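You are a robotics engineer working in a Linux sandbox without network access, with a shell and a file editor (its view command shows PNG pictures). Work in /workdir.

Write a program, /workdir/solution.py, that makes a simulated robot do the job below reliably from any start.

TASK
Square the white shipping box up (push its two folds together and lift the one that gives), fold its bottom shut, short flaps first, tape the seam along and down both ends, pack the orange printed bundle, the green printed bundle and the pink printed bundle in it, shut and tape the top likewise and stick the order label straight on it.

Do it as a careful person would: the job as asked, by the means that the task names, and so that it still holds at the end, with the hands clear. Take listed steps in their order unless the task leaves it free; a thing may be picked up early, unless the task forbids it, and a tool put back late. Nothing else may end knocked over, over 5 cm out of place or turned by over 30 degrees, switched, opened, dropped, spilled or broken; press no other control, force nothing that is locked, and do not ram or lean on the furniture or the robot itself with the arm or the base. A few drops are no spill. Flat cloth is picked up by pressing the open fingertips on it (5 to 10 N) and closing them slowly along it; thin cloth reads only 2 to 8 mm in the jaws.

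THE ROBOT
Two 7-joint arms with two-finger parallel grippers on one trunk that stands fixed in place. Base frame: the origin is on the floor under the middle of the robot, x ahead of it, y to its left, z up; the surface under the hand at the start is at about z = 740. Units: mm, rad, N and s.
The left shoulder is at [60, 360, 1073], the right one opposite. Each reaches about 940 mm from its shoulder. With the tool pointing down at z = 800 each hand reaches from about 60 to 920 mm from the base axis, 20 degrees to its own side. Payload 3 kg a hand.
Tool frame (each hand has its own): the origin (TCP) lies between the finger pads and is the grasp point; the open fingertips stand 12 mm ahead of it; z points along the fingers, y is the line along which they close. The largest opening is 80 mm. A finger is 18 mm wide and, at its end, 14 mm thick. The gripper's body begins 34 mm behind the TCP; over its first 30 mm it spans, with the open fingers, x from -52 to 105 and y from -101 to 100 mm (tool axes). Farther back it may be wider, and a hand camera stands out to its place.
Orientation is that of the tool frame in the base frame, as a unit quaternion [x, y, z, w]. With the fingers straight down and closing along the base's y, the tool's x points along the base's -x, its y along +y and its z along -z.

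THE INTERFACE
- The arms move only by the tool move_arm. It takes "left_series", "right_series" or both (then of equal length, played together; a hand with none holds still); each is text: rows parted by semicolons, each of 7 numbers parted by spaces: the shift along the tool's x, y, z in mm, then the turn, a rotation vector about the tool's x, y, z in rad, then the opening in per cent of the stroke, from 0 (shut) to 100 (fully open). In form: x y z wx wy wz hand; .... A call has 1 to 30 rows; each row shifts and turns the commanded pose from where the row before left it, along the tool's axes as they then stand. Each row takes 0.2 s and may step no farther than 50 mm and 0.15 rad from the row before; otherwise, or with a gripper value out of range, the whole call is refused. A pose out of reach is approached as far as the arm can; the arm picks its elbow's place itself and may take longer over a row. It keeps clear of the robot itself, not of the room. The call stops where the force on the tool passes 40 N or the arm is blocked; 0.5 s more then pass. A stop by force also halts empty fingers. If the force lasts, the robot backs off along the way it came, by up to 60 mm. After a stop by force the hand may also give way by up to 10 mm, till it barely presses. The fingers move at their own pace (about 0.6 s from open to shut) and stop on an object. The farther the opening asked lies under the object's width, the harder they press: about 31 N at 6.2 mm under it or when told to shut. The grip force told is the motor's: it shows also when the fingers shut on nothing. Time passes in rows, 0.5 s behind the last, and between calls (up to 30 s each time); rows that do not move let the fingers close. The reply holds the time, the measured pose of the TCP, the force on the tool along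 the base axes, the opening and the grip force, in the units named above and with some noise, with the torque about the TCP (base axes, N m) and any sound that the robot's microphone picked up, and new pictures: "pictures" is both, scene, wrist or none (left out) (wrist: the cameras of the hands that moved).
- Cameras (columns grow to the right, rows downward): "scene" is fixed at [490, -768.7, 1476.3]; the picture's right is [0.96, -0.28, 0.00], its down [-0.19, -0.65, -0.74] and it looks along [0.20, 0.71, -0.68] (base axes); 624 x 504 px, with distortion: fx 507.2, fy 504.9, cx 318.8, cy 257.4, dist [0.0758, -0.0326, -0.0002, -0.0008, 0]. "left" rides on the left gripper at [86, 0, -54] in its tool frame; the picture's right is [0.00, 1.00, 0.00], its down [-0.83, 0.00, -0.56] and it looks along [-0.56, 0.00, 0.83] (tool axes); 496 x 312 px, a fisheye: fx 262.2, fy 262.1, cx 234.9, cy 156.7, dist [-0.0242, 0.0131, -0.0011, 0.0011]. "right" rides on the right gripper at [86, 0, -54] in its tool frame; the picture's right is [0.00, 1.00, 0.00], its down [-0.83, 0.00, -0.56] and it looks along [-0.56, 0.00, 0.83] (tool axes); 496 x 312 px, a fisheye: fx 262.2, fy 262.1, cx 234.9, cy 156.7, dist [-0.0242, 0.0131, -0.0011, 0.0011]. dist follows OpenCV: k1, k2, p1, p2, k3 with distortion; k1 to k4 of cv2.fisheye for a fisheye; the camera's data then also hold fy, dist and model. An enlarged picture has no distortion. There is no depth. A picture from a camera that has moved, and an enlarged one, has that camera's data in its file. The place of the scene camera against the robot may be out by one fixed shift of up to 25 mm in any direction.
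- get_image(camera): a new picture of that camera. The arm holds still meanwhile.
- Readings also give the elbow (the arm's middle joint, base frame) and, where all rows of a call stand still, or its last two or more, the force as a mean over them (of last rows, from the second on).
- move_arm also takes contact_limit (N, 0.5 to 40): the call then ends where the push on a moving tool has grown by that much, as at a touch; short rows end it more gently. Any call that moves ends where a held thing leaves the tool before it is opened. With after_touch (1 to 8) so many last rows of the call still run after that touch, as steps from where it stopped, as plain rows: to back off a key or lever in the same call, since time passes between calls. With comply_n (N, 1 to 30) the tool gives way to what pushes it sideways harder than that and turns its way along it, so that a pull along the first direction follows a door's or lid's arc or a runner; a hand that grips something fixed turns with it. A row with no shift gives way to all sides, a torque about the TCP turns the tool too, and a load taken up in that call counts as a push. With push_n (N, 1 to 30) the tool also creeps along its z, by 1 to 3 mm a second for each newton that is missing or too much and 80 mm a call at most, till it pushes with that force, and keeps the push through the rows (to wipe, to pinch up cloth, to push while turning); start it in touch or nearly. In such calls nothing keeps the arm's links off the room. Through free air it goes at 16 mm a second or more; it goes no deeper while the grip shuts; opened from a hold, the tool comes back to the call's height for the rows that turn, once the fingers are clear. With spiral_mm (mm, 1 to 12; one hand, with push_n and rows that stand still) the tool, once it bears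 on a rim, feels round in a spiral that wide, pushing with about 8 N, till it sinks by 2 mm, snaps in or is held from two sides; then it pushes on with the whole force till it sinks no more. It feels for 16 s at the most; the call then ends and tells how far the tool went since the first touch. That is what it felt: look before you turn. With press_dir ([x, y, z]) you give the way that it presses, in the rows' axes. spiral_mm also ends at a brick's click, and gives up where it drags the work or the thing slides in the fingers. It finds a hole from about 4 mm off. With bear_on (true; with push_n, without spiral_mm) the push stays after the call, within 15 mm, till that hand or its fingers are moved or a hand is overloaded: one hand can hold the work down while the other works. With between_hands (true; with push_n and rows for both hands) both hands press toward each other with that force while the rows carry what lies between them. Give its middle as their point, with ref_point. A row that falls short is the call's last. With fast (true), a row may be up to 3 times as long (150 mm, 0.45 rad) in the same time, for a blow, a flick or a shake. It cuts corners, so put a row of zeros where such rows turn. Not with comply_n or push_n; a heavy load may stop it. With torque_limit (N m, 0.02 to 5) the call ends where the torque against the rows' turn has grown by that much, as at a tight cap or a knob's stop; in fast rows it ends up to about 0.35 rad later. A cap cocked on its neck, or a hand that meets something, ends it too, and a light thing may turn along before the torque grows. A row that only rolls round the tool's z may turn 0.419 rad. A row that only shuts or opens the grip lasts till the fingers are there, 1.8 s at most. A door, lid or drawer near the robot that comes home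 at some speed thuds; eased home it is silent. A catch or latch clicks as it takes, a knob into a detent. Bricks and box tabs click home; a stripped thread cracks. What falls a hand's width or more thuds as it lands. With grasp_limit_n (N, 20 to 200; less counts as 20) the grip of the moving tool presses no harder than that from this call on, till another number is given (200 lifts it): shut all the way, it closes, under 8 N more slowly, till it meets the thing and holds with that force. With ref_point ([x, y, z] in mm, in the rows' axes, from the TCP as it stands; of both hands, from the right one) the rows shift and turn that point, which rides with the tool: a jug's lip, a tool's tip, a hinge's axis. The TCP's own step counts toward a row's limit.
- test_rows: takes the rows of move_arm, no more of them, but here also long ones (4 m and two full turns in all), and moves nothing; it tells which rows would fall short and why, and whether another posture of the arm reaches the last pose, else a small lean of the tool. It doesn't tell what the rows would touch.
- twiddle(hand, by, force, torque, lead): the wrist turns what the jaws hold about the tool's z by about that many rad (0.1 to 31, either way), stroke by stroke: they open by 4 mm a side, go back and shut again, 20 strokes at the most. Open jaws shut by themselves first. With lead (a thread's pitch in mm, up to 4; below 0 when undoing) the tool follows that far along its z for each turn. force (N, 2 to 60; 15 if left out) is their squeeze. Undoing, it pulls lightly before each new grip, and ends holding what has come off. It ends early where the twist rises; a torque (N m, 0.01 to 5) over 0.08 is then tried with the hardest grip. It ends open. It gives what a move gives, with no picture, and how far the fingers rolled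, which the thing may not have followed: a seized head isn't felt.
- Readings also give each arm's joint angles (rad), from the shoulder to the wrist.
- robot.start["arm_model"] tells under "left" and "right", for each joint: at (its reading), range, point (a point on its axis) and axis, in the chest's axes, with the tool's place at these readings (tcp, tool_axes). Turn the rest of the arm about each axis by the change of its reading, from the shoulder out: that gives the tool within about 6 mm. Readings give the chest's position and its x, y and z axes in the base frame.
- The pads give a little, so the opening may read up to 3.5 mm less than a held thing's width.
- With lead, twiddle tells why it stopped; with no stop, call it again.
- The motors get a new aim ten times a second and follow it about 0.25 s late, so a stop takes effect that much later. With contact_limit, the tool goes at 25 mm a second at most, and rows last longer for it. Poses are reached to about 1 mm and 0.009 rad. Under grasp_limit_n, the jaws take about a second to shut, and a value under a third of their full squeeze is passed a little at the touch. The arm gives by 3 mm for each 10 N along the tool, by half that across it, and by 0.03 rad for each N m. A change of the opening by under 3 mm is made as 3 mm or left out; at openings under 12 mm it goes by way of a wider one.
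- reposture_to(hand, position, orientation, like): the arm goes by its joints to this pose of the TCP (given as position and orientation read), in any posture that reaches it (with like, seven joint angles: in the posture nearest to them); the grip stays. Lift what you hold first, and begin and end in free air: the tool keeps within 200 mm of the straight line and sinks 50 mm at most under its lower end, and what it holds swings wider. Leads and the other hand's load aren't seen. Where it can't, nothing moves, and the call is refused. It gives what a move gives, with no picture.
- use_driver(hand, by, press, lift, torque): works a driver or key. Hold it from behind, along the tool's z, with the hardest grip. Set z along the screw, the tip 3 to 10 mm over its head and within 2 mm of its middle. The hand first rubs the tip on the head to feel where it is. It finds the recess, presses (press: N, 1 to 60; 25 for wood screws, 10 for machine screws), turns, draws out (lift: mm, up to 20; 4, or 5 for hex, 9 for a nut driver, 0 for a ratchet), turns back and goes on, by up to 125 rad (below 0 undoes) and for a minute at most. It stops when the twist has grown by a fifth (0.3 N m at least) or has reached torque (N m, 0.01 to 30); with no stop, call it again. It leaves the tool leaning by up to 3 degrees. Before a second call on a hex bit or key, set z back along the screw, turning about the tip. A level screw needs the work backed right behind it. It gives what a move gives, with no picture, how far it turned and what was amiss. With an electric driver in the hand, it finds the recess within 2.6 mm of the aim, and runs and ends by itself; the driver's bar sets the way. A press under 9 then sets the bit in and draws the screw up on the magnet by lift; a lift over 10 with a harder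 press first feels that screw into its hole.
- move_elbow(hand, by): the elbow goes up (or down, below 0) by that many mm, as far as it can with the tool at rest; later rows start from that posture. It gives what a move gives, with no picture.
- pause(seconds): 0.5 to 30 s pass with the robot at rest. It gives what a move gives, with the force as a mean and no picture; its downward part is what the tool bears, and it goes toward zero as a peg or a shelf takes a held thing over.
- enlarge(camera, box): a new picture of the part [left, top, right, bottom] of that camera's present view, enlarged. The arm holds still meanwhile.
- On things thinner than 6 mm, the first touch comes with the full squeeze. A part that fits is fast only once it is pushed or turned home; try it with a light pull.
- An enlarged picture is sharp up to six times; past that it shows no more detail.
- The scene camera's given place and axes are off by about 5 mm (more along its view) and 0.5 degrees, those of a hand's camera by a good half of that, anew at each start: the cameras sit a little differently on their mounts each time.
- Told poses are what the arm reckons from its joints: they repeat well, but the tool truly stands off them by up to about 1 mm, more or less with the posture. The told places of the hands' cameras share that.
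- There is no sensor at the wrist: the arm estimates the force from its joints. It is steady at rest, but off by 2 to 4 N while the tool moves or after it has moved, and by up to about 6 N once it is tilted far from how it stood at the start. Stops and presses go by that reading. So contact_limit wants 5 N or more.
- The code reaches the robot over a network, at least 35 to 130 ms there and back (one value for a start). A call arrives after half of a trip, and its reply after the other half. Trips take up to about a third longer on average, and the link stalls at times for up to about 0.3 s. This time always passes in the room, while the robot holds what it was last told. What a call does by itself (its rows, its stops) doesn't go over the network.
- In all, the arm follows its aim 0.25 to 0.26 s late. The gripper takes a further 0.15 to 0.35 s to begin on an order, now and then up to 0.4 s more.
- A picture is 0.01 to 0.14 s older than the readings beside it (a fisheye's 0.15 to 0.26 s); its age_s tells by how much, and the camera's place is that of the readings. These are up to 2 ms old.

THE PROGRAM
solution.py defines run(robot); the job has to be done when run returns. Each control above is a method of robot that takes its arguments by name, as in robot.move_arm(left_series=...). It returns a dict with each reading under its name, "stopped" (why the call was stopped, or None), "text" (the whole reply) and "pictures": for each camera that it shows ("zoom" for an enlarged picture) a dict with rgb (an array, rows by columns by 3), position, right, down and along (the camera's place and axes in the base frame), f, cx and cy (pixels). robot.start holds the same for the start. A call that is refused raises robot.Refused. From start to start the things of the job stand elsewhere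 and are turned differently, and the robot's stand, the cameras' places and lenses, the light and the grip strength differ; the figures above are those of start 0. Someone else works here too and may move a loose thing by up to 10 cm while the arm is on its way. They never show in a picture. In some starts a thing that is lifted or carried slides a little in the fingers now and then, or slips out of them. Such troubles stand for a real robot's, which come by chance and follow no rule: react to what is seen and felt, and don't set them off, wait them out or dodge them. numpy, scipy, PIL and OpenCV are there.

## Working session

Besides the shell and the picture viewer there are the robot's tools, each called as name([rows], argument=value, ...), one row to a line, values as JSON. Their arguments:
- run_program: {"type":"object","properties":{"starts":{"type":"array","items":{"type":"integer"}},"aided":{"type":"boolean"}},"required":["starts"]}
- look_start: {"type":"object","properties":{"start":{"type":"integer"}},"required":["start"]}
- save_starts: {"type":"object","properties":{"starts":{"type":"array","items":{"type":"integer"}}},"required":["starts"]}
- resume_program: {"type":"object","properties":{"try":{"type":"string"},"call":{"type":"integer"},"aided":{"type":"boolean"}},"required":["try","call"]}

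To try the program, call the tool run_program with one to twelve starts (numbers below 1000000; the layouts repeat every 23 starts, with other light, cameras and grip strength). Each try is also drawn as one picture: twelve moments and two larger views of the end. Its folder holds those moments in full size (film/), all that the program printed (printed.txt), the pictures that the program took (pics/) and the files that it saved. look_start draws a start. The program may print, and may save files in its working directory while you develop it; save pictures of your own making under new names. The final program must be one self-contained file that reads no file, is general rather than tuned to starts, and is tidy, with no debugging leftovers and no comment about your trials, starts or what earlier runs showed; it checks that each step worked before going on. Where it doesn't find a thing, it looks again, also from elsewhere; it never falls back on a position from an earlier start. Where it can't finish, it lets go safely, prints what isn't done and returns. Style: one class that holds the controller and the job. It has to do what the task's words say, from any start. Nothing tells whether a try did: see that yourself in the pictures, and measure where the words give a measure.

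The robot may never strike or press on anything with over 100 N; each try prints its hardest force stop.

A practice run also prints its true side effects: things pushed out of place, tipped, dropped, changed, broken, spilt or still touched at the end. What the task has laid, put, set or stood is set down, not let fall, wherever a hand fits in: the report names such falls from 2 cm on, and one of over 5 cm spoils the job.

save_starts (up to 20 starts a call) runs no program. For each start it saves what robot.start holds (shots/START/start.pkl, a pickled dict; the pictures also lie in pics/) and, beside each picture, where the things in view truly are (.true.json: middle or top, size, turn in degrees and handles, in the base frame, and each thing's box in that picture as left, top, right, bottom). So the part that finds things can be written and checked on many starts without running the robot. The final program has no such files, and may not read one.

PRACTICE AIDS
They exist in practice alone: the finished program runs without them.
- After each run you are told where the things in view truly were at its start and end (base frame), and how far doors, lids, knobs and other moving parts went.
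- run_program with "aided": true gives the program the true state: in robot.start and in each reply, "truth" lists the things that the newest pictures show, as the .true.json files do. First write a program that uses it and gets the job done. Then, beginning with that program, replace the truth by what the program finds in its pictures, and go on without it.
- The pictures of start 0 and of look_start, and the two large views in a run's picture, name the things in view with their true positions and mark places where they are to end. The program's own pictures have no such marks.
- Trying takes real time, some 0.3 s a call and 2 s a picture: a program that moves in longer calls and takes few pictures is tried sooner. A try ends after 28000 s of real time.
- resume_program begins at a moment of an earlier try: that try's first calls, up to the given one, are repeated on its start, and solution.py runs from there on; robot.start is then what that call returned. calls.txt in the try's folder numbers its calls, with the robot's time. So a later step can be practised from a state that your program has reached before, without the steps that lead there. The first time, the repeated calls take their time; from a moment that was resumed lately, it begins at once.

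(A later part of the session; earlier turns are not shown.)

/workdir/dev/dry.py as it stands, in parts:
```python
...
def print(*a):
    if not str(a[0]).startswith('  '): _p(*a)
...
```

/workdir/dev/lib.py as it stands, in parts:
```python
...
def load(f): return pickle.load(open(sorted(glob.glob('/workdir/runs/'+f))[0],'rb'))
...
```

```bash
cd /workdir; sed -n 275,440p src/e_job.py
```

```text
        self.move(right=[shifted(on_long('right', -79, 66, 25, 20), 100.0 * Z), on_long('right', -79, 66, 25, 15)], step=20.0)
        self.move(right=[on_long('right', *stage) for stage in raising]
                  + [on_long('right', shut, np.interp(shut, [40, 90], [62, 48]), 25, -2) for shut in range(10, 91, 10)],
                  step=6.0, settle=1)
        self.trace('q90')
        self.wait(30)
        self.take_over_flaps('top')

    # ------------------------------------------------------------ taping

    def on_gun(self, lift, opening=None):
        centre, u, _ = axes(self.things['gun'], GUN_HEIGHT + lift)
        return centre + turn(Z, bearing(u)) @ GUN_GRIP, downward(-u, GUN_LEAN), opening

    def gun_route(self):
        """The way from the lying gun to where it hangs head down by the box; the jaws stay level."""
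        centre, u, n = axes(self.box, 1150.0)
        start, end = self.on_gun(300.0), centre + 147.0 * u - 96.0 * n
        route = [self.on_gun(20.0), start]
        for part, yawed, pitch in (0.3, 0.35, 0), (0.6, 0.7, 0), (0.8, 0.9, 15), (1, 1, 35), (1, 1, 90):
            yaw = (1 - yawed) * self.things['gun'][2] + yawed * (self.box[2] - 90.0)
            route.append((start[0] + (end - start[0]) * part, turn(Z, yaw) @ turn(Y, pitch) @ downward(-X, GUN_LEAN)))
        return route

    def make_room_at_gun(self):
        """If the label feeder is in the hand's way, slide the gun a little by the top of its handle."""
        centre, u, _ = axes(self.things['gun'])
        shifts = [distance * turn(Z, angle) @ u for distance in range(0, 40, 4) for angle in (90, 120, 150, 180)]
        feeder = {'label': self.things['label']}
        shift = next((shift for shift in shifts
                      if clearance([*(centre + 48.0 * u + shift)[:2], bearing(u)], 33.0, 101.0, feeder) > 3.0), None)
        if shift is None:
            raise RuntimeError('there is no room for the hand at the tape gun')
        if not shift.any():
            return
        top = self.on_gun(18.0)[0], downward(-u), 70.0
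        self.travel(900.0, right=top)
        self.move(right=shifted(top, 40.0 * Z))
        self.move(right=top, step=8.0, settle=1)
        self.grip(0.0, 'right')
        self.move(right=shifted(top[:2], shift + 2.0 * unit(shift)), step=4.0, settle=1, may_stop=True)
        self.grip(70.0, 'right')
        self.things['gun'][:2] += shift[:2]
        self.look_at('gun', 'right', 1030.0)

    def grip_gun(self):
        """Shut the right hand on the gun's handle; tell whether it is in the fingers."""
        self.look_at('gun', 'right', 1030.0)
        self.make_room_at_gun()
        self.travel(900.0, right=self.on_gun(0.0, 70.0))
        if not (self.move(right=self.on_gun(50.0), settle=1, may_stop=True) and self.sees_gun_below()
                and self.move(right=self.on_gun(0.0), step=5.0, settle=1, contact_limit=12, may_stop=True)):
            return False
        self.trace('at gun', False)
        self.grip(0.0, 'right')
        in_hand = downward(-X, GUN_LEAN).T
        self.held = in_hand @ (ROLLER - GUN_GRIP), in_hand
        return self.holds('right', GUN_HANDLE)

    def fetch_gun(self):
        """Bring the gun over the box, anew if it slips, while the left hand keeps the flaps down; return where it lay."""
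        hold, place = self.aim['left'], None
        for _ in range(5):
            self.go_home('right')
            self.move(left=hold, step=3.0)
            if self.grip_gun():
                place = self.things['gun'].copy() if place is None else place
                self.put_down = partial(self.lay_gun, place)
                if self.move(right=self.gun_route(), step=15.0, swing=5.0, settle=1, may_stop=True):
                    self.true_up('right')
                    return place
                self.release()
            self.move(left=hold, right=(None, None, 70.0), settle=4, may_stop=True)
        raise RuntimeError('the tape gun does not stay in the hand')

    def lay_gun(self, place):
        """Lay the gun down at a place, if it is still in the hand."""
        self.things['gun'] = place.copy()
        route = self.gun_route()[::-1]
        for attempt in range(3):
            if not self.holds('right', GUN_HANDLE):
                break
            nearest = np.argmin([Rotation.from_matrix(self.aim['right'][1].T @ stage[1]).magnitude() for stage in route])
            self.rise(1060.0, 'right', step=15.0, may_stop=True)
            if attempt:
                self.repose('right', self.on_gun(340.0), 'home')
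            if self.move(right=route[-2 if attempt else nearest:], step=15.0, swing=5.0, may_stop=True):
                self.move(right=self.on_gun(0.0), step=4.0, settle=1, may_stop=True)
                break
        self.grip(70.0, 'right')
        self.held = self.put_down = None
        self.rise(900.0, 'right', step=25.0)

    def return_gun(self, place):
        """Put the gun back, picking it up first if it has slipped on the way."""
        self.log_gun()
        if self.held is None and not self.grip_gun():
            raise RuntimeError('the tape gun is not in the fingers')
        self.lay_gun(place)

    def with_gun(self, end, along, up, lean=0.0):
        """The waypoint that puts the roller's axis over the seam; lean tips the handle toward the robot."""
        centre, u, n = axes(self.box, CREASES[end][1] + CARD / 2)
        rotation = turn(n, -lean) @ frame(-n, -Z) @ self.held[1].T
        return centre + along * u + up * Z - rotation @ self.held[0], rotation

    def roller_along(self):
        """Where along the seam the roller stands, by the pose that the arm tells."""
        (place, rotation), (centre, u, _) = self.pose('right'), axes(self.box)
        return (place + rotation @ self.held[0] - centre) @ u

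    def feel_wall(self, end, along, up, lean):
        """Bring the roller toward an end wall until the arm gives; return where along the seam it stands."""
        outward = np.sign(along)
        for _ in range(8):
            self.move(right=self.with_gun(end, along, up, lean), step=3.0, settle=2)
            stands = self.roller_along()
            if (stands - along) * outward > 2.4:
                return stands
            along = stands - 3.5 * outward
        raise RuntimeError('the tape gun does not meet the box')

    def start_tape(self, end, push):
        """Stick the tape low on the far end and roll it over the edge; return the roller's height on top."""
        face = HALF_LONG + ROLLER_RADIUS
        lean = next((lean for lean in range(-24, 0, 2)
                     if stretch('right', self.with_gun(end, face + 15, -TAPE_END, lean)) < REACH), 0)
        low = max(-TAPE_END, -42.0 + 0.85 * lean)
        self.move(right=[self.with_gun(end, face + 15, 30), self.with_gun(end, face + 15, low, lean)], step=15.0, swing=5.0)
        self.move(right=self.with_gun(end, face + 5, low, lean), step=5.0)
        stands = self.feel_wall(end, face, low, lean)
        self.log('far wall', stands - face, lean)
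        self.box[:2] += (stands - face) * axes(self.box)[1][:2]
        self.move(right=self.with_gun(end, face - push, low, lean), step=3.0, settle=2)
        self.trace('wall')
        self.move(right=[self.with_gun(end, face - push, -18, lean), self.with_gun(end, face - 6, -6, lean)], step=4.0)
        self.trace('wall top ' + self.heard, False)
        over_edge = [self.with_gun(end, HALF_LONG + np.interp(up, [0, 60], [7, 10]) * cos(up),
                                   -3 + np.interp(up, [0, 90], [10, 14]) * sin(up), lean * (1 - up / 90))
                     for up in range(15, 91, 15)]
        self.move(right=over_edge + [self.with_gun(end, HALF_LONG - 26, up) for up in (9, 15)], step=3.0, swing=3.0, settle=2)
        free = self.force('right')[2]
        for height in np.arange(13.5, 3.0, -1.5):
            self.move(right=self.with_gun(end, HALF_LONG - 26, height), settle=2)
            if self.force('right')[2] - free > 7.0:
                break
        self.log('top', height)
        return height

    def tape(self, end):
        """Run one strip up the far end, along the seam and down the near end, and cut it."""
        place = self.fetch_gun()
        self.log_gun()
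        for push in 11.0, 16.0, 20.0:
            self.heard = ''
            height = self.start_tape(end, push)
            self.move(right=self.with_gun(end, 75, height, -6), step=8.0, swing=2.0)
            if 'rip' in self.heard:
                break
            self.move(right=self.with_gun(end, 75, 30, -6), step=8.0)
        else:
            raise RuntimeError('the tape does not stick')
        if self.roller_along() > 95.0:
            raise RuntimeError('the roller is caught on the box')
        self.trace('middle')
        self.hold_taped_part(end)
```

```bash
cd /workdir; cat src/y_exp.py src/y_aids.py src/z_dev.py dev/mk.py dev/y_exp_ends.py; ls runs | tail -20
```

```text
    def look_at_ends(s, end):
        c, u, n = axes(s.box, CREASES[end][1])
        s.go_home()
        s.travel(CREASES[end][1] + 110, left=(c - 190 * u + 10 * n, downward(-u)), settle=1)
        s.look('left'); s.go_home('left')
        s.travel(CREASES[end][1] + 110, right=(c + 215 * u - 30 * n, downward(-n, 22, -u)), settle=1)
        s.look('right'); s.go_home('right')
    def tape(s, end): super().tape(end); s.look_at_ends(end)
    def zoom(s, tag):
        c = s.reading['pictures'].get('scene') or s.sc; s.sc = c
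        p, R = s.pose('right'); d = p + R @ s.held[0] + 40 * Z - c['position']
        x, y = c['cx'] + c['f'] * (d @ c['right']) / (d @ c['along']), c['cy'] + c['f'] * (d @ c['down']) / (d @ c['along'])
        z = s.robot.enlarge(camera='scene', box=[int(x - 60), int(y - 48), int(x + 60), int(y + 48)])['pictures']['zoom']; s.k += 1
        cv2.imwrite('z%02d_%s.png' % (s.k, tag), z['rgb'][:, :, ::-1])
    def rep(s, tag, end):
        c, u, n = axes(s.box, CREASES[end][1] + CARD / 2); p, R = s.pose('right'); d = p + R @ s.held[0] - c; f = s.force('right') - s.f0
        print(tag, 'u%.1f z%.1f F%.1f,%.1f w%.1f' % (d @ u, d[2], f @ u, f[2], s.width('right')), s.heard.replace('rip', 'r').replace(', ', '')); s.heard = ''
    def tape(s, end):
        place = s.fetch_gun(); n = axes(s.box)[2]
        G = lambda lane, *a: shifted(s.with_gun(end, *a), lane * n); face = HALF_LONG + ROLLER_RADIUS; lean = -14
        def roll(lane, sign, p0, p1, z0, z1, rows, lean):
            s.move(right=G(lane, sign * (face + 5), z0, lean), step=8., settle=2); s.f0 = s.force('right'); s.heard = ''
            s.move(right=[G(lane, sign * (face - p), z0, lean) for p in ((p0 - 5) / 2, p0)] + [G(lane, sign * (face - p), z, lean) for p, z in np.linspace((p0, z0), (p1, z1), rows + 1)[1:]]); s.rep('lane %d p%d-%d r%d' % (lane, p0, p1, rows), end)
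        s.move(right=[G(0, face + 15, 30), G(-52, face + 15, -58, lean)], step=15.0, swing=5.0)
        for lane, p0, p1, rows in (-52, 10, 10, 6), (52, 8, 24, 12), (0, 10, 18, 6):
            roll(lane, 1, p0, p1, -58, -10, rows, lean)
            if lane: s.move(right=G(lane, face + 10, -10, lean), step=5., settle=2); s.rep('   off', end)
        s.move(right=[G(0, face - 8, 2, lean), G(0, face - 6, 19, lean / 2), G(0, HALF_LONG - 8, 19), G(0, HALF_LONG - 8, 13)], step=3., swing=3., settle=2); s.rep('over', end)
        s.move(right=G(0, 75, 13, -6), step=8.0, swing=2.0); s.rep('top', end)
        s.hold_taped_part(end); height = 12
        s.move(right=[G(0, along, height - lean / 25, lean) for along, lean in ((0, 0), (-40, 10), (-80, 25), (-120, 40), (-HALF_LONG, 45))], step=8.0, settle=2); s.rep('edge', end)
        s.move(right=[G(0, -HALF_LONG - 14 * sin(o), height - 13.5 + 14 * cos(o), 55) for o in range(15, 91, 15)] + [G(0, -face - 5, -8, 55)], step=3.0, settle=2); s.rep('round', end)
        for lane, p0, p1, rows in (0, 8, 14, 6), (52, 6, 18, 12), (-52, 8, 8, 6):
            roll(lane, -1, p0, p1, -8, -52, rows, 55)
            s.move(right=G(lane, -face - 12, -52, 55), step=5., settle=2); s.rep('   off', end)
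        s.leave_box_top()
        s.move(right=[G(0, -face - 50, -52, 40), G(0, -face - 50, 60, 40), G(0, -100, 70, 15)], step=15.0, swing=5.0); s.rep('away', end)
        s.release(); s.look_at_box('bottom shut'); s.look_at_ends(end)
        raise RuntimeError('x')
    def look(s, *hands):
        s.T = {}; super().look(*hands); s.k += 1; s.qs = []
        import sys; tag = sys._getframe(1).f_code.co_name.replace('look_at_', '')
        pickle.dump(dict(pictures={h: {k: v for k, v in p.items() if k != 'tones'} for h, p in zip(hands or HANDS, s.pictures)}, truth=s.T, held=s.held, things=s.things,
                         reading={k: v for k, v in s.reading.items() if k not in ('pictures', 'arm_model')}, box=s.box), open('v%02d_%s.pkl' % (s.k, tag), 'wb'))
    def find(s, *a, **k):
        r = super().find(*a, **k); s.qs.append('%.2f' % r[2]); return r
    def true_corner(s):
        for n, k in (('left wall', 1), ('right wall', 1), ('back wall', -1)):
            t = s.T.get('white shipping box ' + n)
            if t: return t['now'] if k > 0 else 180 - t['now']
    def err(s, name):
        t = s.T.get({'gun': 'red tape gun', 'label': 'order label'}.get(name, name + ' printed bundle'))
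        if not t: return s.things[name].round()
        e = s.things[name] - [*(t['handles'][0] if name == 'gun' else t['centre'])[:2], t['yaw'] + 90 * (name == 'label')]; e[2] = (e[2] + 90) % 180 - 90
        return 'e%s' % e.round().astype(int)
    def search(s, *names):
        try: super().search(*names)
        finally: print('   search v%d' % s.k, *s.qs, *[s.err(n) for n in names if n in s.things])
    def look_at(s, name, *a):
        g = s.things[name].copy()
        try: super().look_at(name, *a)
        finally: print('   %s v%d' % (name, s.k), *s.qs, s.err(name), 'MOVED %s' % (s.things[name] - g) if np.abs(s.things[name] - g)[:2].max() > 12 else '')
    def look_at_box(s, *states):
        g = s.box.copy()
        try: super().look_at_box(*states)
        finally: print('   %s v%d' % (s.state, s.k), *s.qs, s.box, 'd%s' % (s.box - g).round().astype(int), 'c%.0f' % (s.corner or 0), s.true_corner() if s.state in ('sleeve', 'upturned', 'half shut') else '', brief(s.T.values()) if s.state in ('half shut', 'spread') and 0 else '')
    def log_gun(s):
        if s.held is not None: s.T = {}; s.note(s.robot.get_image(camera='scene')); s.gun_in_hand(True)
    last = np.zeros(6)
    def gun_in_hand(s, changes=False):
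        t = s.T.get('red tape gun')
        if t:
            p, R = s.pose('right'); Q = s.held[1].T @ R.T; now = np.r_[Q @ (np.array(t['handles'][0]) - p) + GUN_GRIP, Q @ (np.array(t['centre']) - p) + GUN_GRIP - [93, 18, 0]]
            if not changes or np.abs(now - s.last).max() > 2.5: s.last = now; print('   gun in hand #%d t%.0f' % (s.robot.n, s.reading['time']), now.round().astype(int), 'g%.0f' % s.reading['right_gripper_force'], s.reading['right_ft_torque'], s.force('right'), p.astype(int))
    def look_at_held_bundle(s, hand, colour):
        h = s.held
        try: super().look_at_held_bundle(hand, colour)
        finally:
            p, R = s.pose(hand); t = s.T.get(colour + ' printed bundle')
            if t: print(' true slip', h[1].T @ (R.T @ (np.array(t['centre']) - p) - h[0]), t['tilt'])
    def log_label(s):
        t = s.T.get('order label'); c, u, n = axes(s.box)
        if t: print('   label at', round((t['centre'] - c) @ u), round((t['centre'] - c) @ n), t['centre'][2], t['yaw'] + 90 - s.box[2], t['tilt'])
    def log_box(s, colour):
        c, u, n = axes(s.box)
        print('    ', [(t['name'][0], round((t['centre'] - c) @ u), round((t['centre'] - c) @ n), t['centre'][2], round(t['yaw'] - s.box[2]), t['tilt']) for t in s.T.values() if 'bundle' in t['name'] and np.linalg.norm((t['centre'] - c)[:2]) < 150])

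import pickle, os, inspect
VERBOSE = 0
np.set_printoptions(precision=1, suppress=True, linewidth=200)
class Proxy:
    def __init__(s, robot, n): s.r, s.n, s.Refused, s.start = robot, n, robot.Refused, robot.start
    def __getattr__(s, name):
        f = getattr(s.r, name)
        def g(**k):
            s.n += 1
            return f(**k)
        return g
def brief(truth):
    o = []
    for t in truth:
        n = t['name']
        if n == 'white shipping box': o.insert(0, 'BOX%s y%.0f t%.0f' % ([int(v) for v in t['centre']], t['yaw'], t['tilt']))
        elif 'now' in t: o.append(''.join(w[0] for w in n.split()[3:]).replace('bw', 'Bw') + '=%.0f' % t['now'])
    return ' '.join(sorted(o))
class Dev(Packer):
    k = 0; T = {}; margin = {}
    def note(s, reply):
        r = super().note(reply)
        if 'truth' in reply: s.T = {**s.T, **{t['name']: t for t in reply['truth']}}; s.seen = reply['truth']
        lo, hi = np.array([-2.86,-1.73,-2.86,0.1,-2.86,-0.58,-3.65]), np.array([2.86,1.73,2.86,3.04,2.86,3.12,2.08])
        for h in HANDS:
            if h + '_joint angles' in reply:
                q = np.array(reply[h + '_joint angles']); m = np.minimum(q - lo, hi - q)
                if m.min() < s.margin.get(h, (9,))[0]: s.margin[h] = (round(float(m.min()), 2), 'j%d' % (m.argmin() + 1), s.robot.n)
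        if reply.get('stopped') and 'changed' not in reply['stopped'] or 'out of reach' in reply['text']: print('  !! call', s.robot.n, reply.get('stopped'), [t[:200] for t in reply['text'].split('\n') if 'out of reach' in t])
        with open('log.txt', 'a') as f: f.write('%d t%.0f %s %s | %s\n' % (s.robot.n, s.reading['time'], [x.function for x in inspect.stack()[1:6] if x.function not in ('move', 'both', 'note')][0], ' | '.join(' '.join(('%s f%s w%.0f j%s' % (s.pose(h)[0].round().astype(int), s.force(h), s.width(h), np.array(s.reading[h + '_joint angles']))).split()) for h in HANDS), reply.get('heard') or ''))
        if 'thud' in str(reply.get('heard')): print('  !! thud at', s.robot.n)
        return r
    def move(s, *a, **k):
        ok = super().move(*a, **k)
        for h in HANDS:
            d = s.pose(h)[0] - s.aim[h][0]; e = np.degrees(Rotation.from_matrix(s.pose(h)[1].T @ s.aim[h][1]).magnitude())
            if np.linalg.norm(d) > 4 + 0.8 * np.linalg.norm(s.force(h)) or e > 4: print('  ?? call', s.robot.n, h, d, '%.1f deg' % e, s.force(h), repr(s.reading['text'][:VERBOSE]))
        if GUNLOG and s.held is not None and s.width('right') > 15 and s.width('right') < 30:
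            s.T = {}; s.note(s.robot.get_image(camera='scene')); s.gun_in_hand(True)
        return ok
    def log(s, *a): print('', *['%.2f' % v if isinstance(v, (float, np.floating)) else getattr(getattr(v, 'func', v), '__name__', v) for v in a], end=';')
    def show(s, tag):
        o = [tag, '#%d' % s.robot.n, 't=%.0f' % s.reading['time']]
        for h in HANDS: o.append('%s%s f%s w%.0f' % (h[0].upper(), np.round(s.pose(h)[0]).astype(int), s.force(h), s.width(h)) + ' j%.1f,%.1f,%.1f' % tuple(s.reading[h + '_joint angles'][4:]))
        print(' '.join(' '.join(o).split()), s.heard[-30:])
    def trace(s, tag, pic=None):
        if TRACE or pic: s.show(tag)
        if TRACE > 1 if pic is None else pic:
            rep = s.note(s.robot.get_image(camera='scene')); s.k += 1
            cv2.imwrite('s%02d_%s.png' % (s.k, tag), rep['pictures']['scene']['rgb'][:, :, ::-1])
            if 'truth' in rep: print('     ', brief(rep['truth']))
#AIDS
def run(robot):
    first, n = 0, 0
    if RESUME:
        n, d = pickle.load(open('/workdir/runs/%s/at_%s.pkl' % RESUME, 'rb')); first = [a for a, *_ in STEPS].index(RESUME[1])
    p = Dev(Proxy(robot, n))
    if RESUME:
        p.__dict__.update(d); p.reading.update(robot.start)
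        for h in HANDS:
            if np.linalg.norm(p.pose(h)[0] - p.aim[h][0]) > 3 + 0.45 * np.linalg.norm(p.force(h)): print('resync', h); p.aim[h] = p.pose(h)
    for name, fn in STEPS[first:]:
        pickle.dump((p.robot.n, {k: v for k, v in p.__dict__.items() if k not in ('robot', 'pictures', 'put_down')}), open('at_%s.pkl' % name, 'wb'))
        print('==', name, p.robot.n, *['%s%s' % (h[0], m) for h, m in p.margin.items() if m[0] < 0.1]); p.margin = {}
        if name == STOP: return
        try: fn(p)
        except (RuntimeError, robot.Refused) as e:
            import traceback
            print('FAILED', e, [(f.name, f.lineno) for f in traceback.extract_tb(e.__traceback__)][1:]); p.trace('failed', True); print([p.reading[h + '_joint angles'] for h in HANDS]); return
    print('== end', p.robot.n, p.margin)
import sys, glob, pickle
# usage: mk.py [stop=..] [resume=try:step] [trace=0/1] [aids=0/1]
o = dict(a.split('=') for a in sys.argv[1:])
src = ''.join(open(f).read() for f in sorted(glob.glob('/workdir/src/[a-x]_*.py')))
res = tuple(o['resume'].split(':')) if 'resume' in o else None
dev = open('/workdir/src/z_dev.py').read().replace('#AIDS', open('/workdir/src/y_aids.py').read() + open('/workdir/src/y_exp.py').read())
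src += '\nRESUME = %r\nSTOP = %r\nTRACE = %s\nGUNLOG = %s\n' % (res, o.get('stop'), o.get('trace', '0'), o.get('gunlog', '0')) + open('/workdir/dev/steps.py').read() + dev
open('/workdir/solution.py', 'w').write(src); compile(src, 'solution.py', 'exec')
if res: print('resume', res[0], 'call', pickle.load(open('/workdir/runs/%s/at_%s.pkl' % res, 'rb'))[0])
    def look_at_ends(s, end):
        c, u, n = axes(s.box, CREASES[end][1])
        s.go_home()
        s.travel(CREASES[end][1] + 110, left=(c - 190 * u + 10 * n, downward(-u)), settle=1)
        s.look('left'); s.go_home('left')
        s.travel(CREASES[end][1] + 110, right=(c + 215 * u - 30 * n, downward(-n, 22, -u)), settle=1)
        s.look('right'); s.go_home('right')
    def tape(s, end): super().tape(end); s.look_at_ends(end)
066_start0
067_start10
067_start16
067_start3
067_start5
068_start5
069_start5
070_start5
071_start5
072_start1
072_start10
072_start11
072_start2
072_start3
072_start4
072_start7
072_start8
073_start11
074_start8
075_start8
```

```bash
cd /workdir; ls runs/075_start8 runs/075_start8/pics runs/074_start8 | head -80; ls runs/072_start8/film; cat shots/0/pics/*scene*.true.json 2>/dev/null | head -c 3000
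```

```text
runs/074_start8:
at_tape1.pkl
calls.txt
film
film.png
log.txt
pics
printed.txt
s28_failed.png
solution.py
v11_look_at.pkl
v12_sees_gun_below.pkl
v13_tape.pkl
v14_tape.pkl
v17_tape.pkl
v19_tape.pkl
z15_far.png
z16_over.png
z18_round.png
z20_near.png
z21_lean50.png
z22_lean47.png
z23_lean44.png
z24_lean41.png
z25_lean38.png
z26_lean35.png
z27_lean32.png

runs/075_start8:
at_tape1.pkl
calls.txt
film
film.png
log.txt
pics
printed.txt
s16_failed.png
solution.py
v11_look_at.pkl
v12_sees_gun_below.pkl
v13_box.pkl
v14_ends.pkl
v15_ends.pkl

runs/075_start8/pics:
107_right.json
107_right.png
112_right.json
112_right.png
115_right.json
115_right.png
166_left.json
166_left.png
167_right.json
167_right.png
172_left.json
172_left.png
176_right.json
176_right.png
179_scene.json
179_scene.png
00_0s.png
01_29s.png
02_42s.png
03_92s.png
04_112s.png
05_126s.png
06_181s.png
07_205s.png
08_270s.png
09_302s.png
10_341s.png
11_368s.png
{"time_s": 0.0, "things": [{"name": "white shipping box", "centre": [703.0, 70.0, 742.0], "size": [270.0, 91.0, 4.0], "yaw": -90.0, "tilt": 0, "foot_top_z": [740.0, 743.0]}, {"name": "orange printed bundle", "centre": [728.0, 265.0, 754.0], "size": [245.0, 42.0, 28.0], "yaw": 1.0, "tilt": 0, "foot_top_z": [740.0, 768.0], "box": [249, 171, 324, 200]}, {"name": "white shipping box inside", "top": [663.0, 70.0, 823.0], "size": [258.0, 148.0], "yaw": -90.0}, {"name": "green printed bundle", "centre": [734.0, 340.0, 754.0], "size": [245.0, 42.0, 28.0], "yaw": -1.0, "tilt": 0, "foot_top_z": [740.0, 768.0], "box": [246, 155, 308, 182]}, {"name": "pink printed bundle", "centre": [692.0, 502.0, 754.0], "size": [245.0, 42.0, 28.0], "yaw": 147.0, "tilt": 0, "foot_top_z": [740.0, 768.0], "box": [221, 124, 306, 153]}, {"name": "order label", "centre": [773.0, -465.0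, 815.0], "size": [76.0, 114.0, 0.0], "yaw": -90.0, "tilt": 0, "foot_top_z": [814.0, 816.0], "box": [414, 389, 515, 459]}, {"name": "white shipping box right bottom flap", "centre": [621.0, -145.0, 745.0], "handles": [[588.0, -119.0, 744.0]], "moves": "turns", "axis": [0.0, 1.0, -0.03], "pivot": [661.0, -145.0, 745.0], "now": -0.0, "shut_open": [90.0, 0.0], "box": [289, 338, 331, 349]}, {"name": "white shipping box right wall", "centre": [703.0, -145.0, 745.0], "moves": "turns", "axis": [-1.0, 0.0, 0.0], "pivot": [703.0, -65.0, 743.0], "now": 2.0, "shut_open": [90.0, 0.0], "box": [332, 328, 378, 340]}, {"name": "red tape gun", "centre": [742.0, -326.0, 769.0], "size": [307.0, 125.0, 58.0], "yaw": 2.0, "tilt": 0, "foot_top_z": [740.0, 798.0], "handles": [[649.0, -347.0, 769.0]], "box": [312, 322, 503, 412]}, {"name": "white shipping box back bottom flap", "centre": [617.0, -90.0, 751.0], "handles": [[584.0, -134.0, 751.0]], "moves": "turns", "axis": [0.0, -1.0, 0.0], "pivot": [657.0, -90.0, 751.0], "now": 0.0, "shut_open": [90.0, 0.0], "box": [257, 244, 331, 347]}, {"name": "white shipping box back wall", "centre": [703.0, -90.0, 751.0], "moves": "turns", "axis": [-1.0, 0.0, 0.0], "pivot": [703.0, -225.0, 749.0], "now": 178.0, "shut_open": [90.0, 0.0], "box": [294, 236, 380, 339]}, {"name": "white shipping box right top flap", "centre": [785.0, -145.0, 745.0], "handles": [[818.0, -145.0, 745.0]], "moves": "turns", "axis": [0.0, -1.0, 0.03], "pivot": [745.0, -145.0, 745.0], "now": -0.0, "shut_open": [90.0, 0.0], "box": [379, 318, 417, 327]}, {"name": "white shipping box back top flap", "centre": [789.0, -90.0, 751.0], "handles": [[822.0, -90.0, 751.0]], "moves": "turns", "axis": [0.0, 1.0, 0.0], "pivot": [749.0, -90.0, 751.0], "now": 0.0, "shut_open": [90.0, 0.0], "box": [335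, 229, 420, 326]}, {"name": "white shipping box left bottom flap", "centre": [621.0, 125.0, 748.0], "handles": [[588.0, 99.0, 749.0]], "moves": "turns", "axis": [0.0, -1.0, 0.03], "pivot": [661.0, 125.0, 748.0], "now": 0.0, "shut_open": [90.0, 0.0], "box": [246, 204, 295, 250]}, {"name": "label feeder", "centre": [799.0, -465.0, 
```

View /workdir/start0/pics/000_right.png

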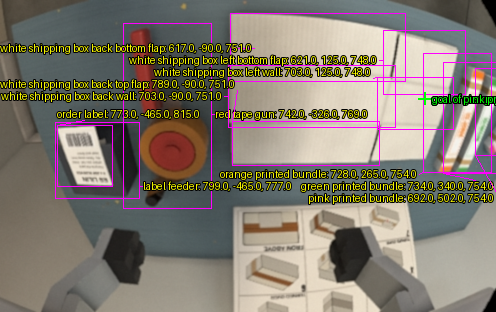

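```bash
cd /workdir; python3 -c "
import cv2, numpy as np
f=['z15_far','z16_over','z18_round','z20_near','z23_lean44','z26_lean35']
im=[cv2.resize(cv2.imread('runs/074_start8/%s.png'%n),(520,416)) for n in f]
cv2.imwrite('pics/m.png',np.vstack([np.hstack(im[:3]),np.hstack(im[3:])]))
"; cat runs/074_start8/printed.txt | head -60; cat runs/075_start8/printed.txt
```

```text
== tape1 84
   gun v11 1.00 [ 636. -303.    0.] 
 below 0.73 [ 2.   1.  -0.6];free u157.8 z-62.8 F0.0,0.0 w22.0 
far1 u151.5 z-55.5 F1.7,-1.3 w22.0 
far3 u151.0 z-47.4 F2.8,-1.7 w22.0 
far5 u148.9 z-39.6 F2.5,-2.1 w22.0 
far7 u147.6 z-32.1 F2.3,-2.1 w22.4 
far9 u145.3 z-23.5 F3.2,-1.9 w22.4 r
far11 u143.6 z-15.3 F2.3,-0.7 w22.8 
over u124.2 z18.9 F-0.2,-0.6 w22.0 
top17 u116.8 z16.9 F0.3,-0.5 w22.0 
top16 u109.4 z16.2 F1.2,-0.4 w22.0 
top15 u100.9 z15.3 F1.6,2.8 w22.0 
top14 u91.8 z15.4 F2.1,6.9 w22.0 snapr
top13 u84.4 z15.4 F1.9,9.4 w22.0 r
top12 u76.5 z15.3 F1.7,11.7 w22.0 
top11 u69.0 z15.0 F1.7,13.2 w22.0 
edge u-136.6 z12.0 F0.0,5.2 w22.0 rrrrrrr
round u-157.2 z-8.6 F-0.9,1.4 w22.0 
CALL 125
near0 u-151.2 z-15.7 F-2.0,-0.3 w22.0 
near2 u-149.4 z-24.0 F-3.7,0.1 w22.0 
near4 u-147.1 z-32.2 F-4.2,0.9 w22.4 
near6 u-145.0 z-40.0 F-3.3,0.3 w22.8 
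near8 u-143.6 z-48.4 F-4.1,0.7 w23.2 
CALL 132
lean50 u-145.4 z-46.7 F-2.4,-1.3 w23.2 
lean47 u-145.4 z-47.1 F-1.9,-1.5 w23.2 
lean44 u-146.3 z-46.9 F-1.3,-1.7 w23.2 
lean41 u-146.5 z-47.4 F-1.6,-2.4 w23.2 
lean38 u-145.5 z-47.0 F-2.4,-2.1 w23.2 
lean35 u-146.5 z-47.2 F-2.1,-2.1 w23.2 
lean32 u-148.2 z-47.1 F-5.2,1.4 w23.2 
FAILED x [('<lambda>', 1425), ('tape', 1565)]
failed #146 t=393 L[677 -7 929] f[-1.2 0.6 13.3] w16 j0.5,0.9,-1.7 R[ 444 -11 1035] f[-6.9 0.9 -3.3] w23 j2.3,0.9,0.0 
[[0.117, 0.675, 0.38, 1.592, 0.492, 0.864, -1.723], [0.028, -0.209, 0.583, 2.632, 2.328, 0.88, 0.01]]
== tape1 84
   gun v11 1.00 [ 637. -303.    0.] 
 below 0.73 [ 1.3  1.3 -1. ];lane -52 p10-10 r6 u142.0 z-10.6 F1.2,-2.3 w22.8 
   off u157.9 z-9.9 F-2.4,0.2 w22.0 
lane 52 p8-24 r12 u130.3 z-12.0 F4.9,-1.4 w24.4 
   off u177.0 z-18.5 F-0.3,0.8 w22.0 
lane 0 p10-18 r6 u135.9 z-12.0 F2.4,-1.0 w23.6 
over u127.1 z21.0 F1.7,16.7 w22.0 r
top u70.8 z18.4 F1.1,12.4 w22.4 r
edge u-140.7 z11.9 F-1.1,3.3 w22.8 rrrrrr
round u-158.2 z-6.8 F-1.9,0.7 w22.0 
lane 0 p8-14 r6 u-141.0 z-52.9 F-3.7,0.6 w24.0 
   off u-164.9 z-50.7 F0.3,0.0 w24.0 
lane 52 p6-18 r12 u-137.3 z-52.5 F-4.4,1.8 w24.0 
   off u-164.4 z-50.4 F1.4,0.5 w24.0 
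lane -52 p8-8 r6 u-144.1 z-49.1 F0.0,1.8 w24.0 
   off u-165.1 z-49.1 F1.6,0.5 w24.0 
away u-99.4 z72.4 F0.5,1.1 w22.0 
   bottom shut v13 0.82 [653.2 -64.  -14.4] d[2 2 0] c914  
FAILED x [('<lambda>', 1425), ('tape', 1563)]
failed #147 t=443 L[ 520 300 1130] f[-0.3 1.2 0.3] w16 j0.0,1.2,0.1 R[ 520 -300 1130] f[ 1.2 1.4 -2.4] w56 j0.0,1.2,0.1 snap
[[0.023, -0.291, 0.098, 2.232, 0.03, 1.201, 0.103], [0.126, -0.295, 0.003, 2.238, 0.002, 1.192, 0.126]]
```

View /workdir/pics/m.png

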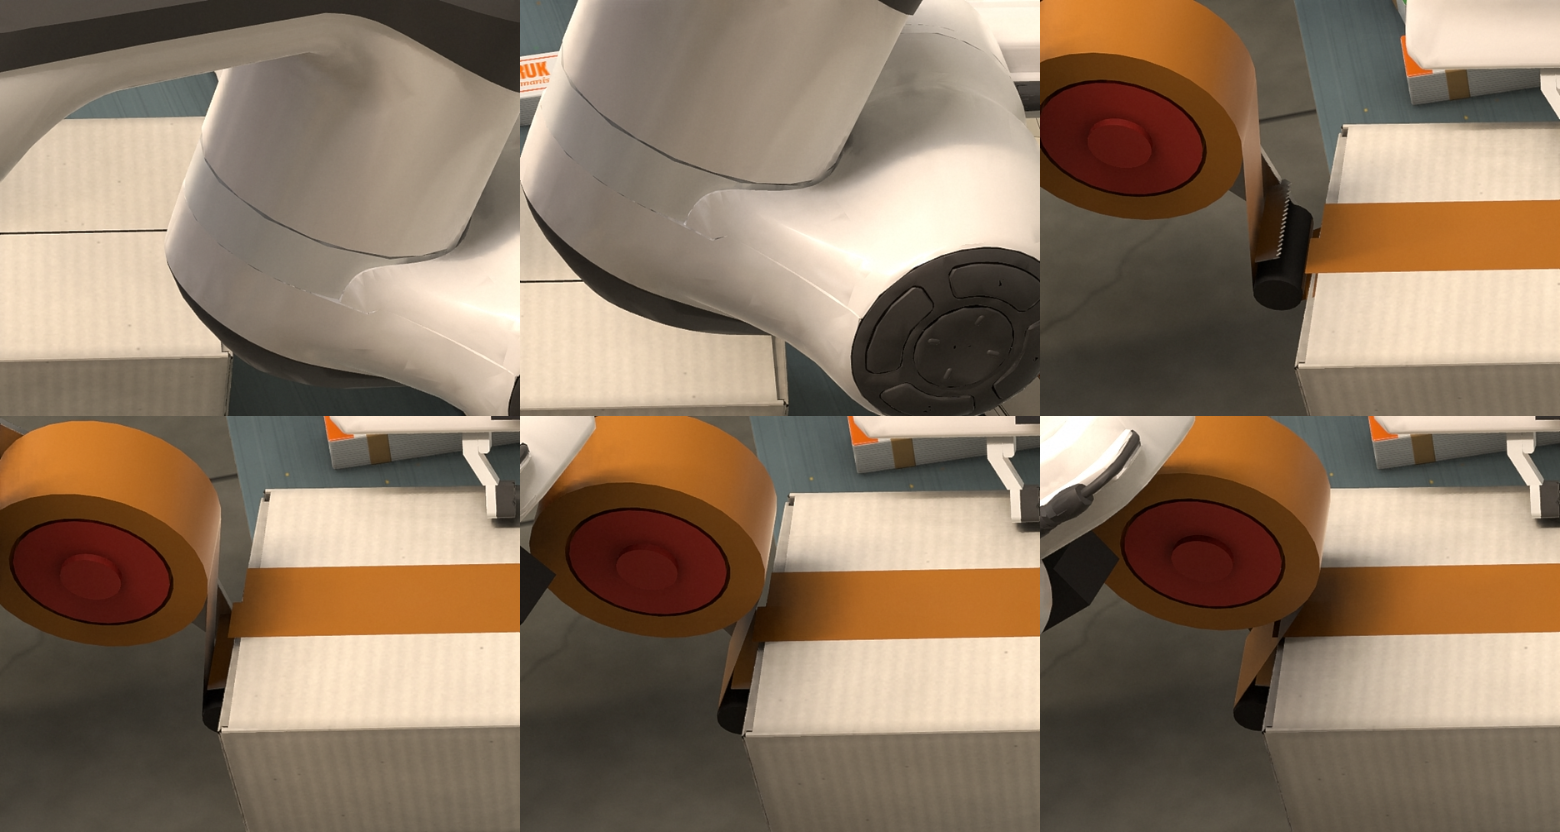

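```bash
cd /workdir; cat dev/k4.py; echo ------; cat dev/k3.py | head -60; python3 -c "
import cv2, numpy as np
im=[cv2.imread(p) for p in ['runs/072_start8/film/10_341s.png','runs/072_start10/film/09_'+[f for f in __import__('os').listdir('runs/072_start10/film') if f.startswith('09_')][0][3:]]]
print([i.shape for i in im])
cv2.imwrite('pics/m.png',np.hstack(im))
"
```

```text
import sys; sys.path.insert(0,'dev')
from k2 import *
def gun(sp,top,a,w,lean,gl=15,side=0):
    c,u,n=axes(sp,top); G=turn(n,-lean)@frame(-n,-Z); R=G@downward(-X,gl)
    return c+a*u+w*Z-G@(ROLLER-GUN_GRIP),R
face=150.5
for cx,cy in ((655,-127),(655,-50),(687,-50),(687,-113),(655,0),(687,0),(650,40)):
  for yaw in (0,-5,-10,-15):
    o=[]; sp=(cx,cy,yaw); c,u,n=axes(sp)
    for top in (913.7,835):
        lean = next((lean for lean in range(-24, 0, 2) if stretch('right', gun(sp,top, face + 15, -TAPE_END, lean)) < REACH), 0)
        path=[gun(sp,top,*q) for q in [(165,30,0),(165,-50,lean),(140,-50,lean),(140,-6,lean),(120,10,0),(75,10,-6),(0,10,0),(-40,10,10),(-80,10,25),(-120,10,40),(-145,10,52),(-150,-58,52),(-155,-60,40),(-200,-60,40),(-200,60,40),(-100,70,15)]]
        r=A['right'].follow(path,q=np.array([0.2,0.24,-0.26,2.03,1.96,1.2,0.84])+np.random.default_rng(0).normal(0,.3,(20,7)))
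        if r:
            Q=r[0][1]; m=np.minimum(Q-A['right'].lo,A['right'].hi-Q); i,j=np.unravel_index(m.argmin(),m.shape)
        o.append('lean%d st%.0f '%(lean,stretch('right',path[1]))+('%.2f(j%d@%d)'%(r[0][0],j+1,i) if r else 'none'))
    def P(z,half,s,dx=0): return clamp(c+z*Z+SIDE[h]*half*n+dx*X,SIDE[h]*n,n,-180*(1-s),-22+58*s)
    for h in HANDS: o.append(best(h,[P(1130,200,0,-70),P(1050,170,0,-45),P(970,140,0,-20),P(850,95,0)]+[P(925,77,s) for s in np.linspace(0,1,13)]+[P(803,77,1),P(950,130,1)],POSTURES['turn'][h])[:5])
    print(sp,*o)
------
import sys; sys.path.insert(0,'dev')
from k2 import *
def gun(sp,top,a,w,lean):
    c,u,n=axes(sp,top); G=turn(np.cross(Z,-u),lean)@frame(-n,-Z); R=G@downward(-X)
    return c+a*u+w*Z-G@(ROLLER-GUN_GRIP),R
for cx,cy in ((650,-110),(695,-110),(695,-40),(650,40),(650,-190)):
  for yaw in (-10,-20):
    sp=(cx,cy,yaw); c,u,n=axes(sp); o=[]
    h='left'
    def P(z,half,s,dx=0): return clamp(c+z*Z+SIDE[h]*half*n+dx*X,SIDE[h]*n,n,-180*(1-s),-22+58*s)
    for h in HANDS: o.append(best(h,[P(1130,200,0,-70),P(1050,170,0,-45),P(970,140,0,-20),P(850,95,0)]+[P(925,77,s) for s in np.linspace(0,1,13)]+[P(803,77,1),P(950,130,1)],POSTURES['turn'][h])[:5])
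    for top in (913.7,835):
        path=[gun(sp,top,*q) for q in [(170,40,0),(160,-58,0),(145,0,0),(60,10,0),(0,10,0),(-40,10,10),(-80,10,25),(-120,10,40),(-145,10,55),(-150,-58,55),(-155,-60,40),(-190,-60,40),(-190,40,20)]]
        o.append(best('right',path,[0.2,0.24,-0.26,2.03,1.96,1.2,0.84])[:5])
    print(sp,o)
for bar,yaw in (((737,-465),0),((676,-583),-10),((658,-569),23),((841,-529),-20),((861,-425),-2),((850,-431),-22),((734,-627),20),((720,-418),9)):
  for sg in (1,-1):
    c,u,n=axes([*bar,yaw],815)
    def Rp(th): return frame(cos(th)*u-sin(th)*Z,sg*n)
    P=c-18*Rp(32)[:,2]
    print(bar,yaw,sg,best('right',[(P-80*Rp(32)[:,2]+200*Z,Rp(32)),(P-80*Rp(32)[:,2]+20*Z,Rp(32)),(P,Rp(32)),(P+120*Z,Rp(32))]))
for sp in ((650,-110,-20),(695,-40,-20),(650,40,-20),(650,-190,-20)):
  for sg in (1,-1):
    c,u,n=axes(sp,835); c=c-40*n
    def Rp(th): return frame(cos(th)*u-sin(th)*Z,sg*n)
    print('place',sp,sg,best('right',[(c-7*u+130*Z,Rp(45)),(c-7*u+87*Z,Rp(45)),(c-40*u+31*Z,Rp(64))]))
[(400, 640, 3), (400, 640, 3)]
```

View /workdir/pics/m.png

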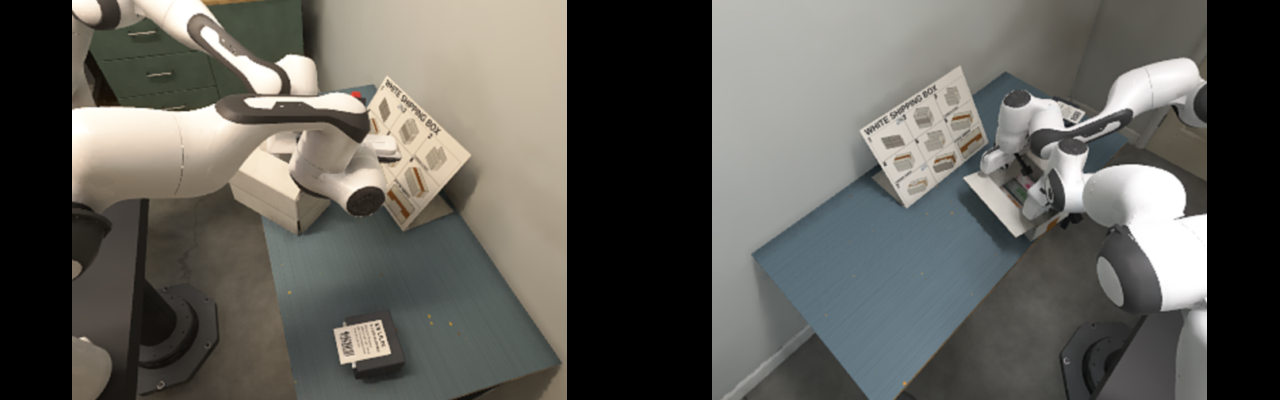

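```bash
cd /workdir; ls pics; cat dev/k1.py | head -70; echo -----; head -30 dev/k2.py; python3 - <<'E'
import json
d=json.load(open('shots/0/pics/000_scene.true.json'))
print([t['name'] for t in d['things']])
E
cat dev/lay.py | head -30
```

```text
m.png
exec(open('/workdir/dev/base.py').read())
st=pickle.load(open('/workdir/shots/0/start.pkl','rb'))
A={h:Arm(st,h) for h in ('left','right')}
np.set_printoptions(precision=2)
a=A['right']; print(a.pt.round(), a.tcp.round())
for t in (0,-10,-20):
  o=[]
  for z in (780,850,920,990,1060,1130):
    for d in range(900,600,-5):
        R=rot([0,1,0],t)@DOWN
        r=a.follow([(np.array([60+d,-360,z]),R)],n=20)
        r=[x for x in r if x[1][0][3]>0.5]
        if r: o.append((z,d)); break
  print(t,o)
-----
import sys; sys.path.insert(0,'dev')
import base as B, pickle, numpy as np
exec(open('src/a_head.py').read())
np.set_printoptions(precision=2, suppress=True, linewidth=200)
st=pickle.load(open('shots/0/start.pkl','rb')); A={h:B.Arm(st,h) for h in HANDS}
def clamp(point, outward, axis, roll, tilt):
    rotation = turn(axis, roll) @ frame(-cos(tilt) * outward - sin(tilt) * Z, Z)
    return point - rotation @ [FINGER_HALF * np.clip(tilt / 7.0, -1, 1), 0.0, TIP], rotation, 75.0
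def best(h,path,like=None,n=60):
    r=A[h].follow(path,n=n,q=None if like is None else np.array(like)+np.random.default_rng(0).normal(0,.3,(20,7)))
    if not r: return 'none'
    return ' | '.join('m%.2f %s ez%.0f'%(m,Q[0],A[h].fk(Q)[2][:,3,2].min()) for m,Q in r[:1 if like else 3])
if __name__=='__main__':
    S=np.array([60,360,1073.])
    for z in (771,830,900,980,1060,1150):
        o=[]
        for lean in (0,10,20):
            for d in range(900,650,-5):
                p=np.array([60+d,360,z]); R=downward(X,-lean)
                q,e=A['left'].ik(p,R,np.array([[0,1,0,.8,0,1.2,-3.1]]),60,.1)
                if e[0]<1: o.append((lean,d,round(np.linalg.norm(p-210*R[:,2]-S)),round(q[0,3],2))); break
        print(z,o)
    for x0,y,x1 in ((590,-10,650),(655,-60,705),(606,50,655),(590,-150,650)):
        c,u,n=axes([x0,y,-90]); end=np.array([x1+32,y,0])
        for h in HANDS:
            def P(part,apart,lift=0):
                height = 129.0 * sin(90 * part) + 112.0 * cos(90 * part)
                return clamp(c+(end-c)*part+(742+height+lift)*Z-SIDE[h]*apart*u,-SIDE[h]*u,-u,90*part-60,25)
            print('tip',x0,y,h,best(h,[P(0,240,270),P(0,200,130),P(0,180)]+[P(s,129) for s in np.linspace(0,1,7)]+[P(1,200,150)],POSTURES['tip'][h]))
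    for t0,t1 in ((-15,30),(-25,40)):
['white shipping box', 'orange printed bundle', 'white shipping box inside', 'green printed bundle', 'pink printed bundle', 'order label', 'white shipping box right bottom flap', 'white shipping box right wall', 'red tape gun', 'white shipping box back bottom flap', 'white shipping box back wall', 'white shipping box right top flap', 'white shipping box back top flap', 'white shipping box left bottom flap', 'label feeder', 'white shipping box left wall']
import sys; sys.path.insert(0,'dev')
from base import *
ims=[]
for s in range(20):
    st=pickle.load(open(f'shots/{s}/start.pkl','rb'))
    T={}
    for cam in ('scene','left','right'):
        for t in json.load(open(f'shots/{s}/pics/000_{cam}.true.json'))['things']: T[t['name']]=t
    c=st['pictures']['scene']; k=3.
    im=ortho(c,[1250,750,740],[0,-k,0],[-k,0,0],500,270)[:,:,::-1].copy()
    def px(p): return (int((750-p[1])/k),int((1250-p[0])/k))
    def rect(cx,cy,l,w,yaw,col):
        e=np.array([np.cos(np.radians(yaw)),np.sin(np.radians(yaw))]); f=np.array([-e[1],e[0]])
        P=[np.array([cx,cy])+a*l/2*e+b*w/2*f for a,b in((1,1),(1,-1),(-1,-1),(-1,1))]
        cv2.polylines(im,[np.array([px(p) for p in P])],True,col,1)
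    o=[]
    for n,t in T.items():
        if 'size' in t and 'centre' in t:
            if n=='white shipping box':
                e=np.array([np.cos(np.radians(t['yaw'])),np.sin(np.radians(t['yaw']))]); cc=np.array(t['centre'][:2])+80*e
                rect(*cc,430,251,t['yaw'],(0,255,255))
            else: rect(*t['centre'][:2],*t['size'][:2],t['yaw'],(0,0,255))
            o.append('%s(%d,%d,%d)'%(n.split()[0][:3]+n.split()[-1][0],*t['centre'][:2],t['yaw']))
    for x in (550,600): cv2.line(im,px([x,750]),px([x,-750]),(0,255,0),1)
    rect(665,-60,277,167,-20,(255,0,255))
    cv2.putText(im,str(s),(5,20),0,0.7,(0,255,0),2); ims.append(im)
    print(s,' '.join(sorted(o)))
cv2.imwrite('/tmp/m.png',np.vstack([np.hstack(ims[i:i+4]) for i in range(0,20,4)]))
```

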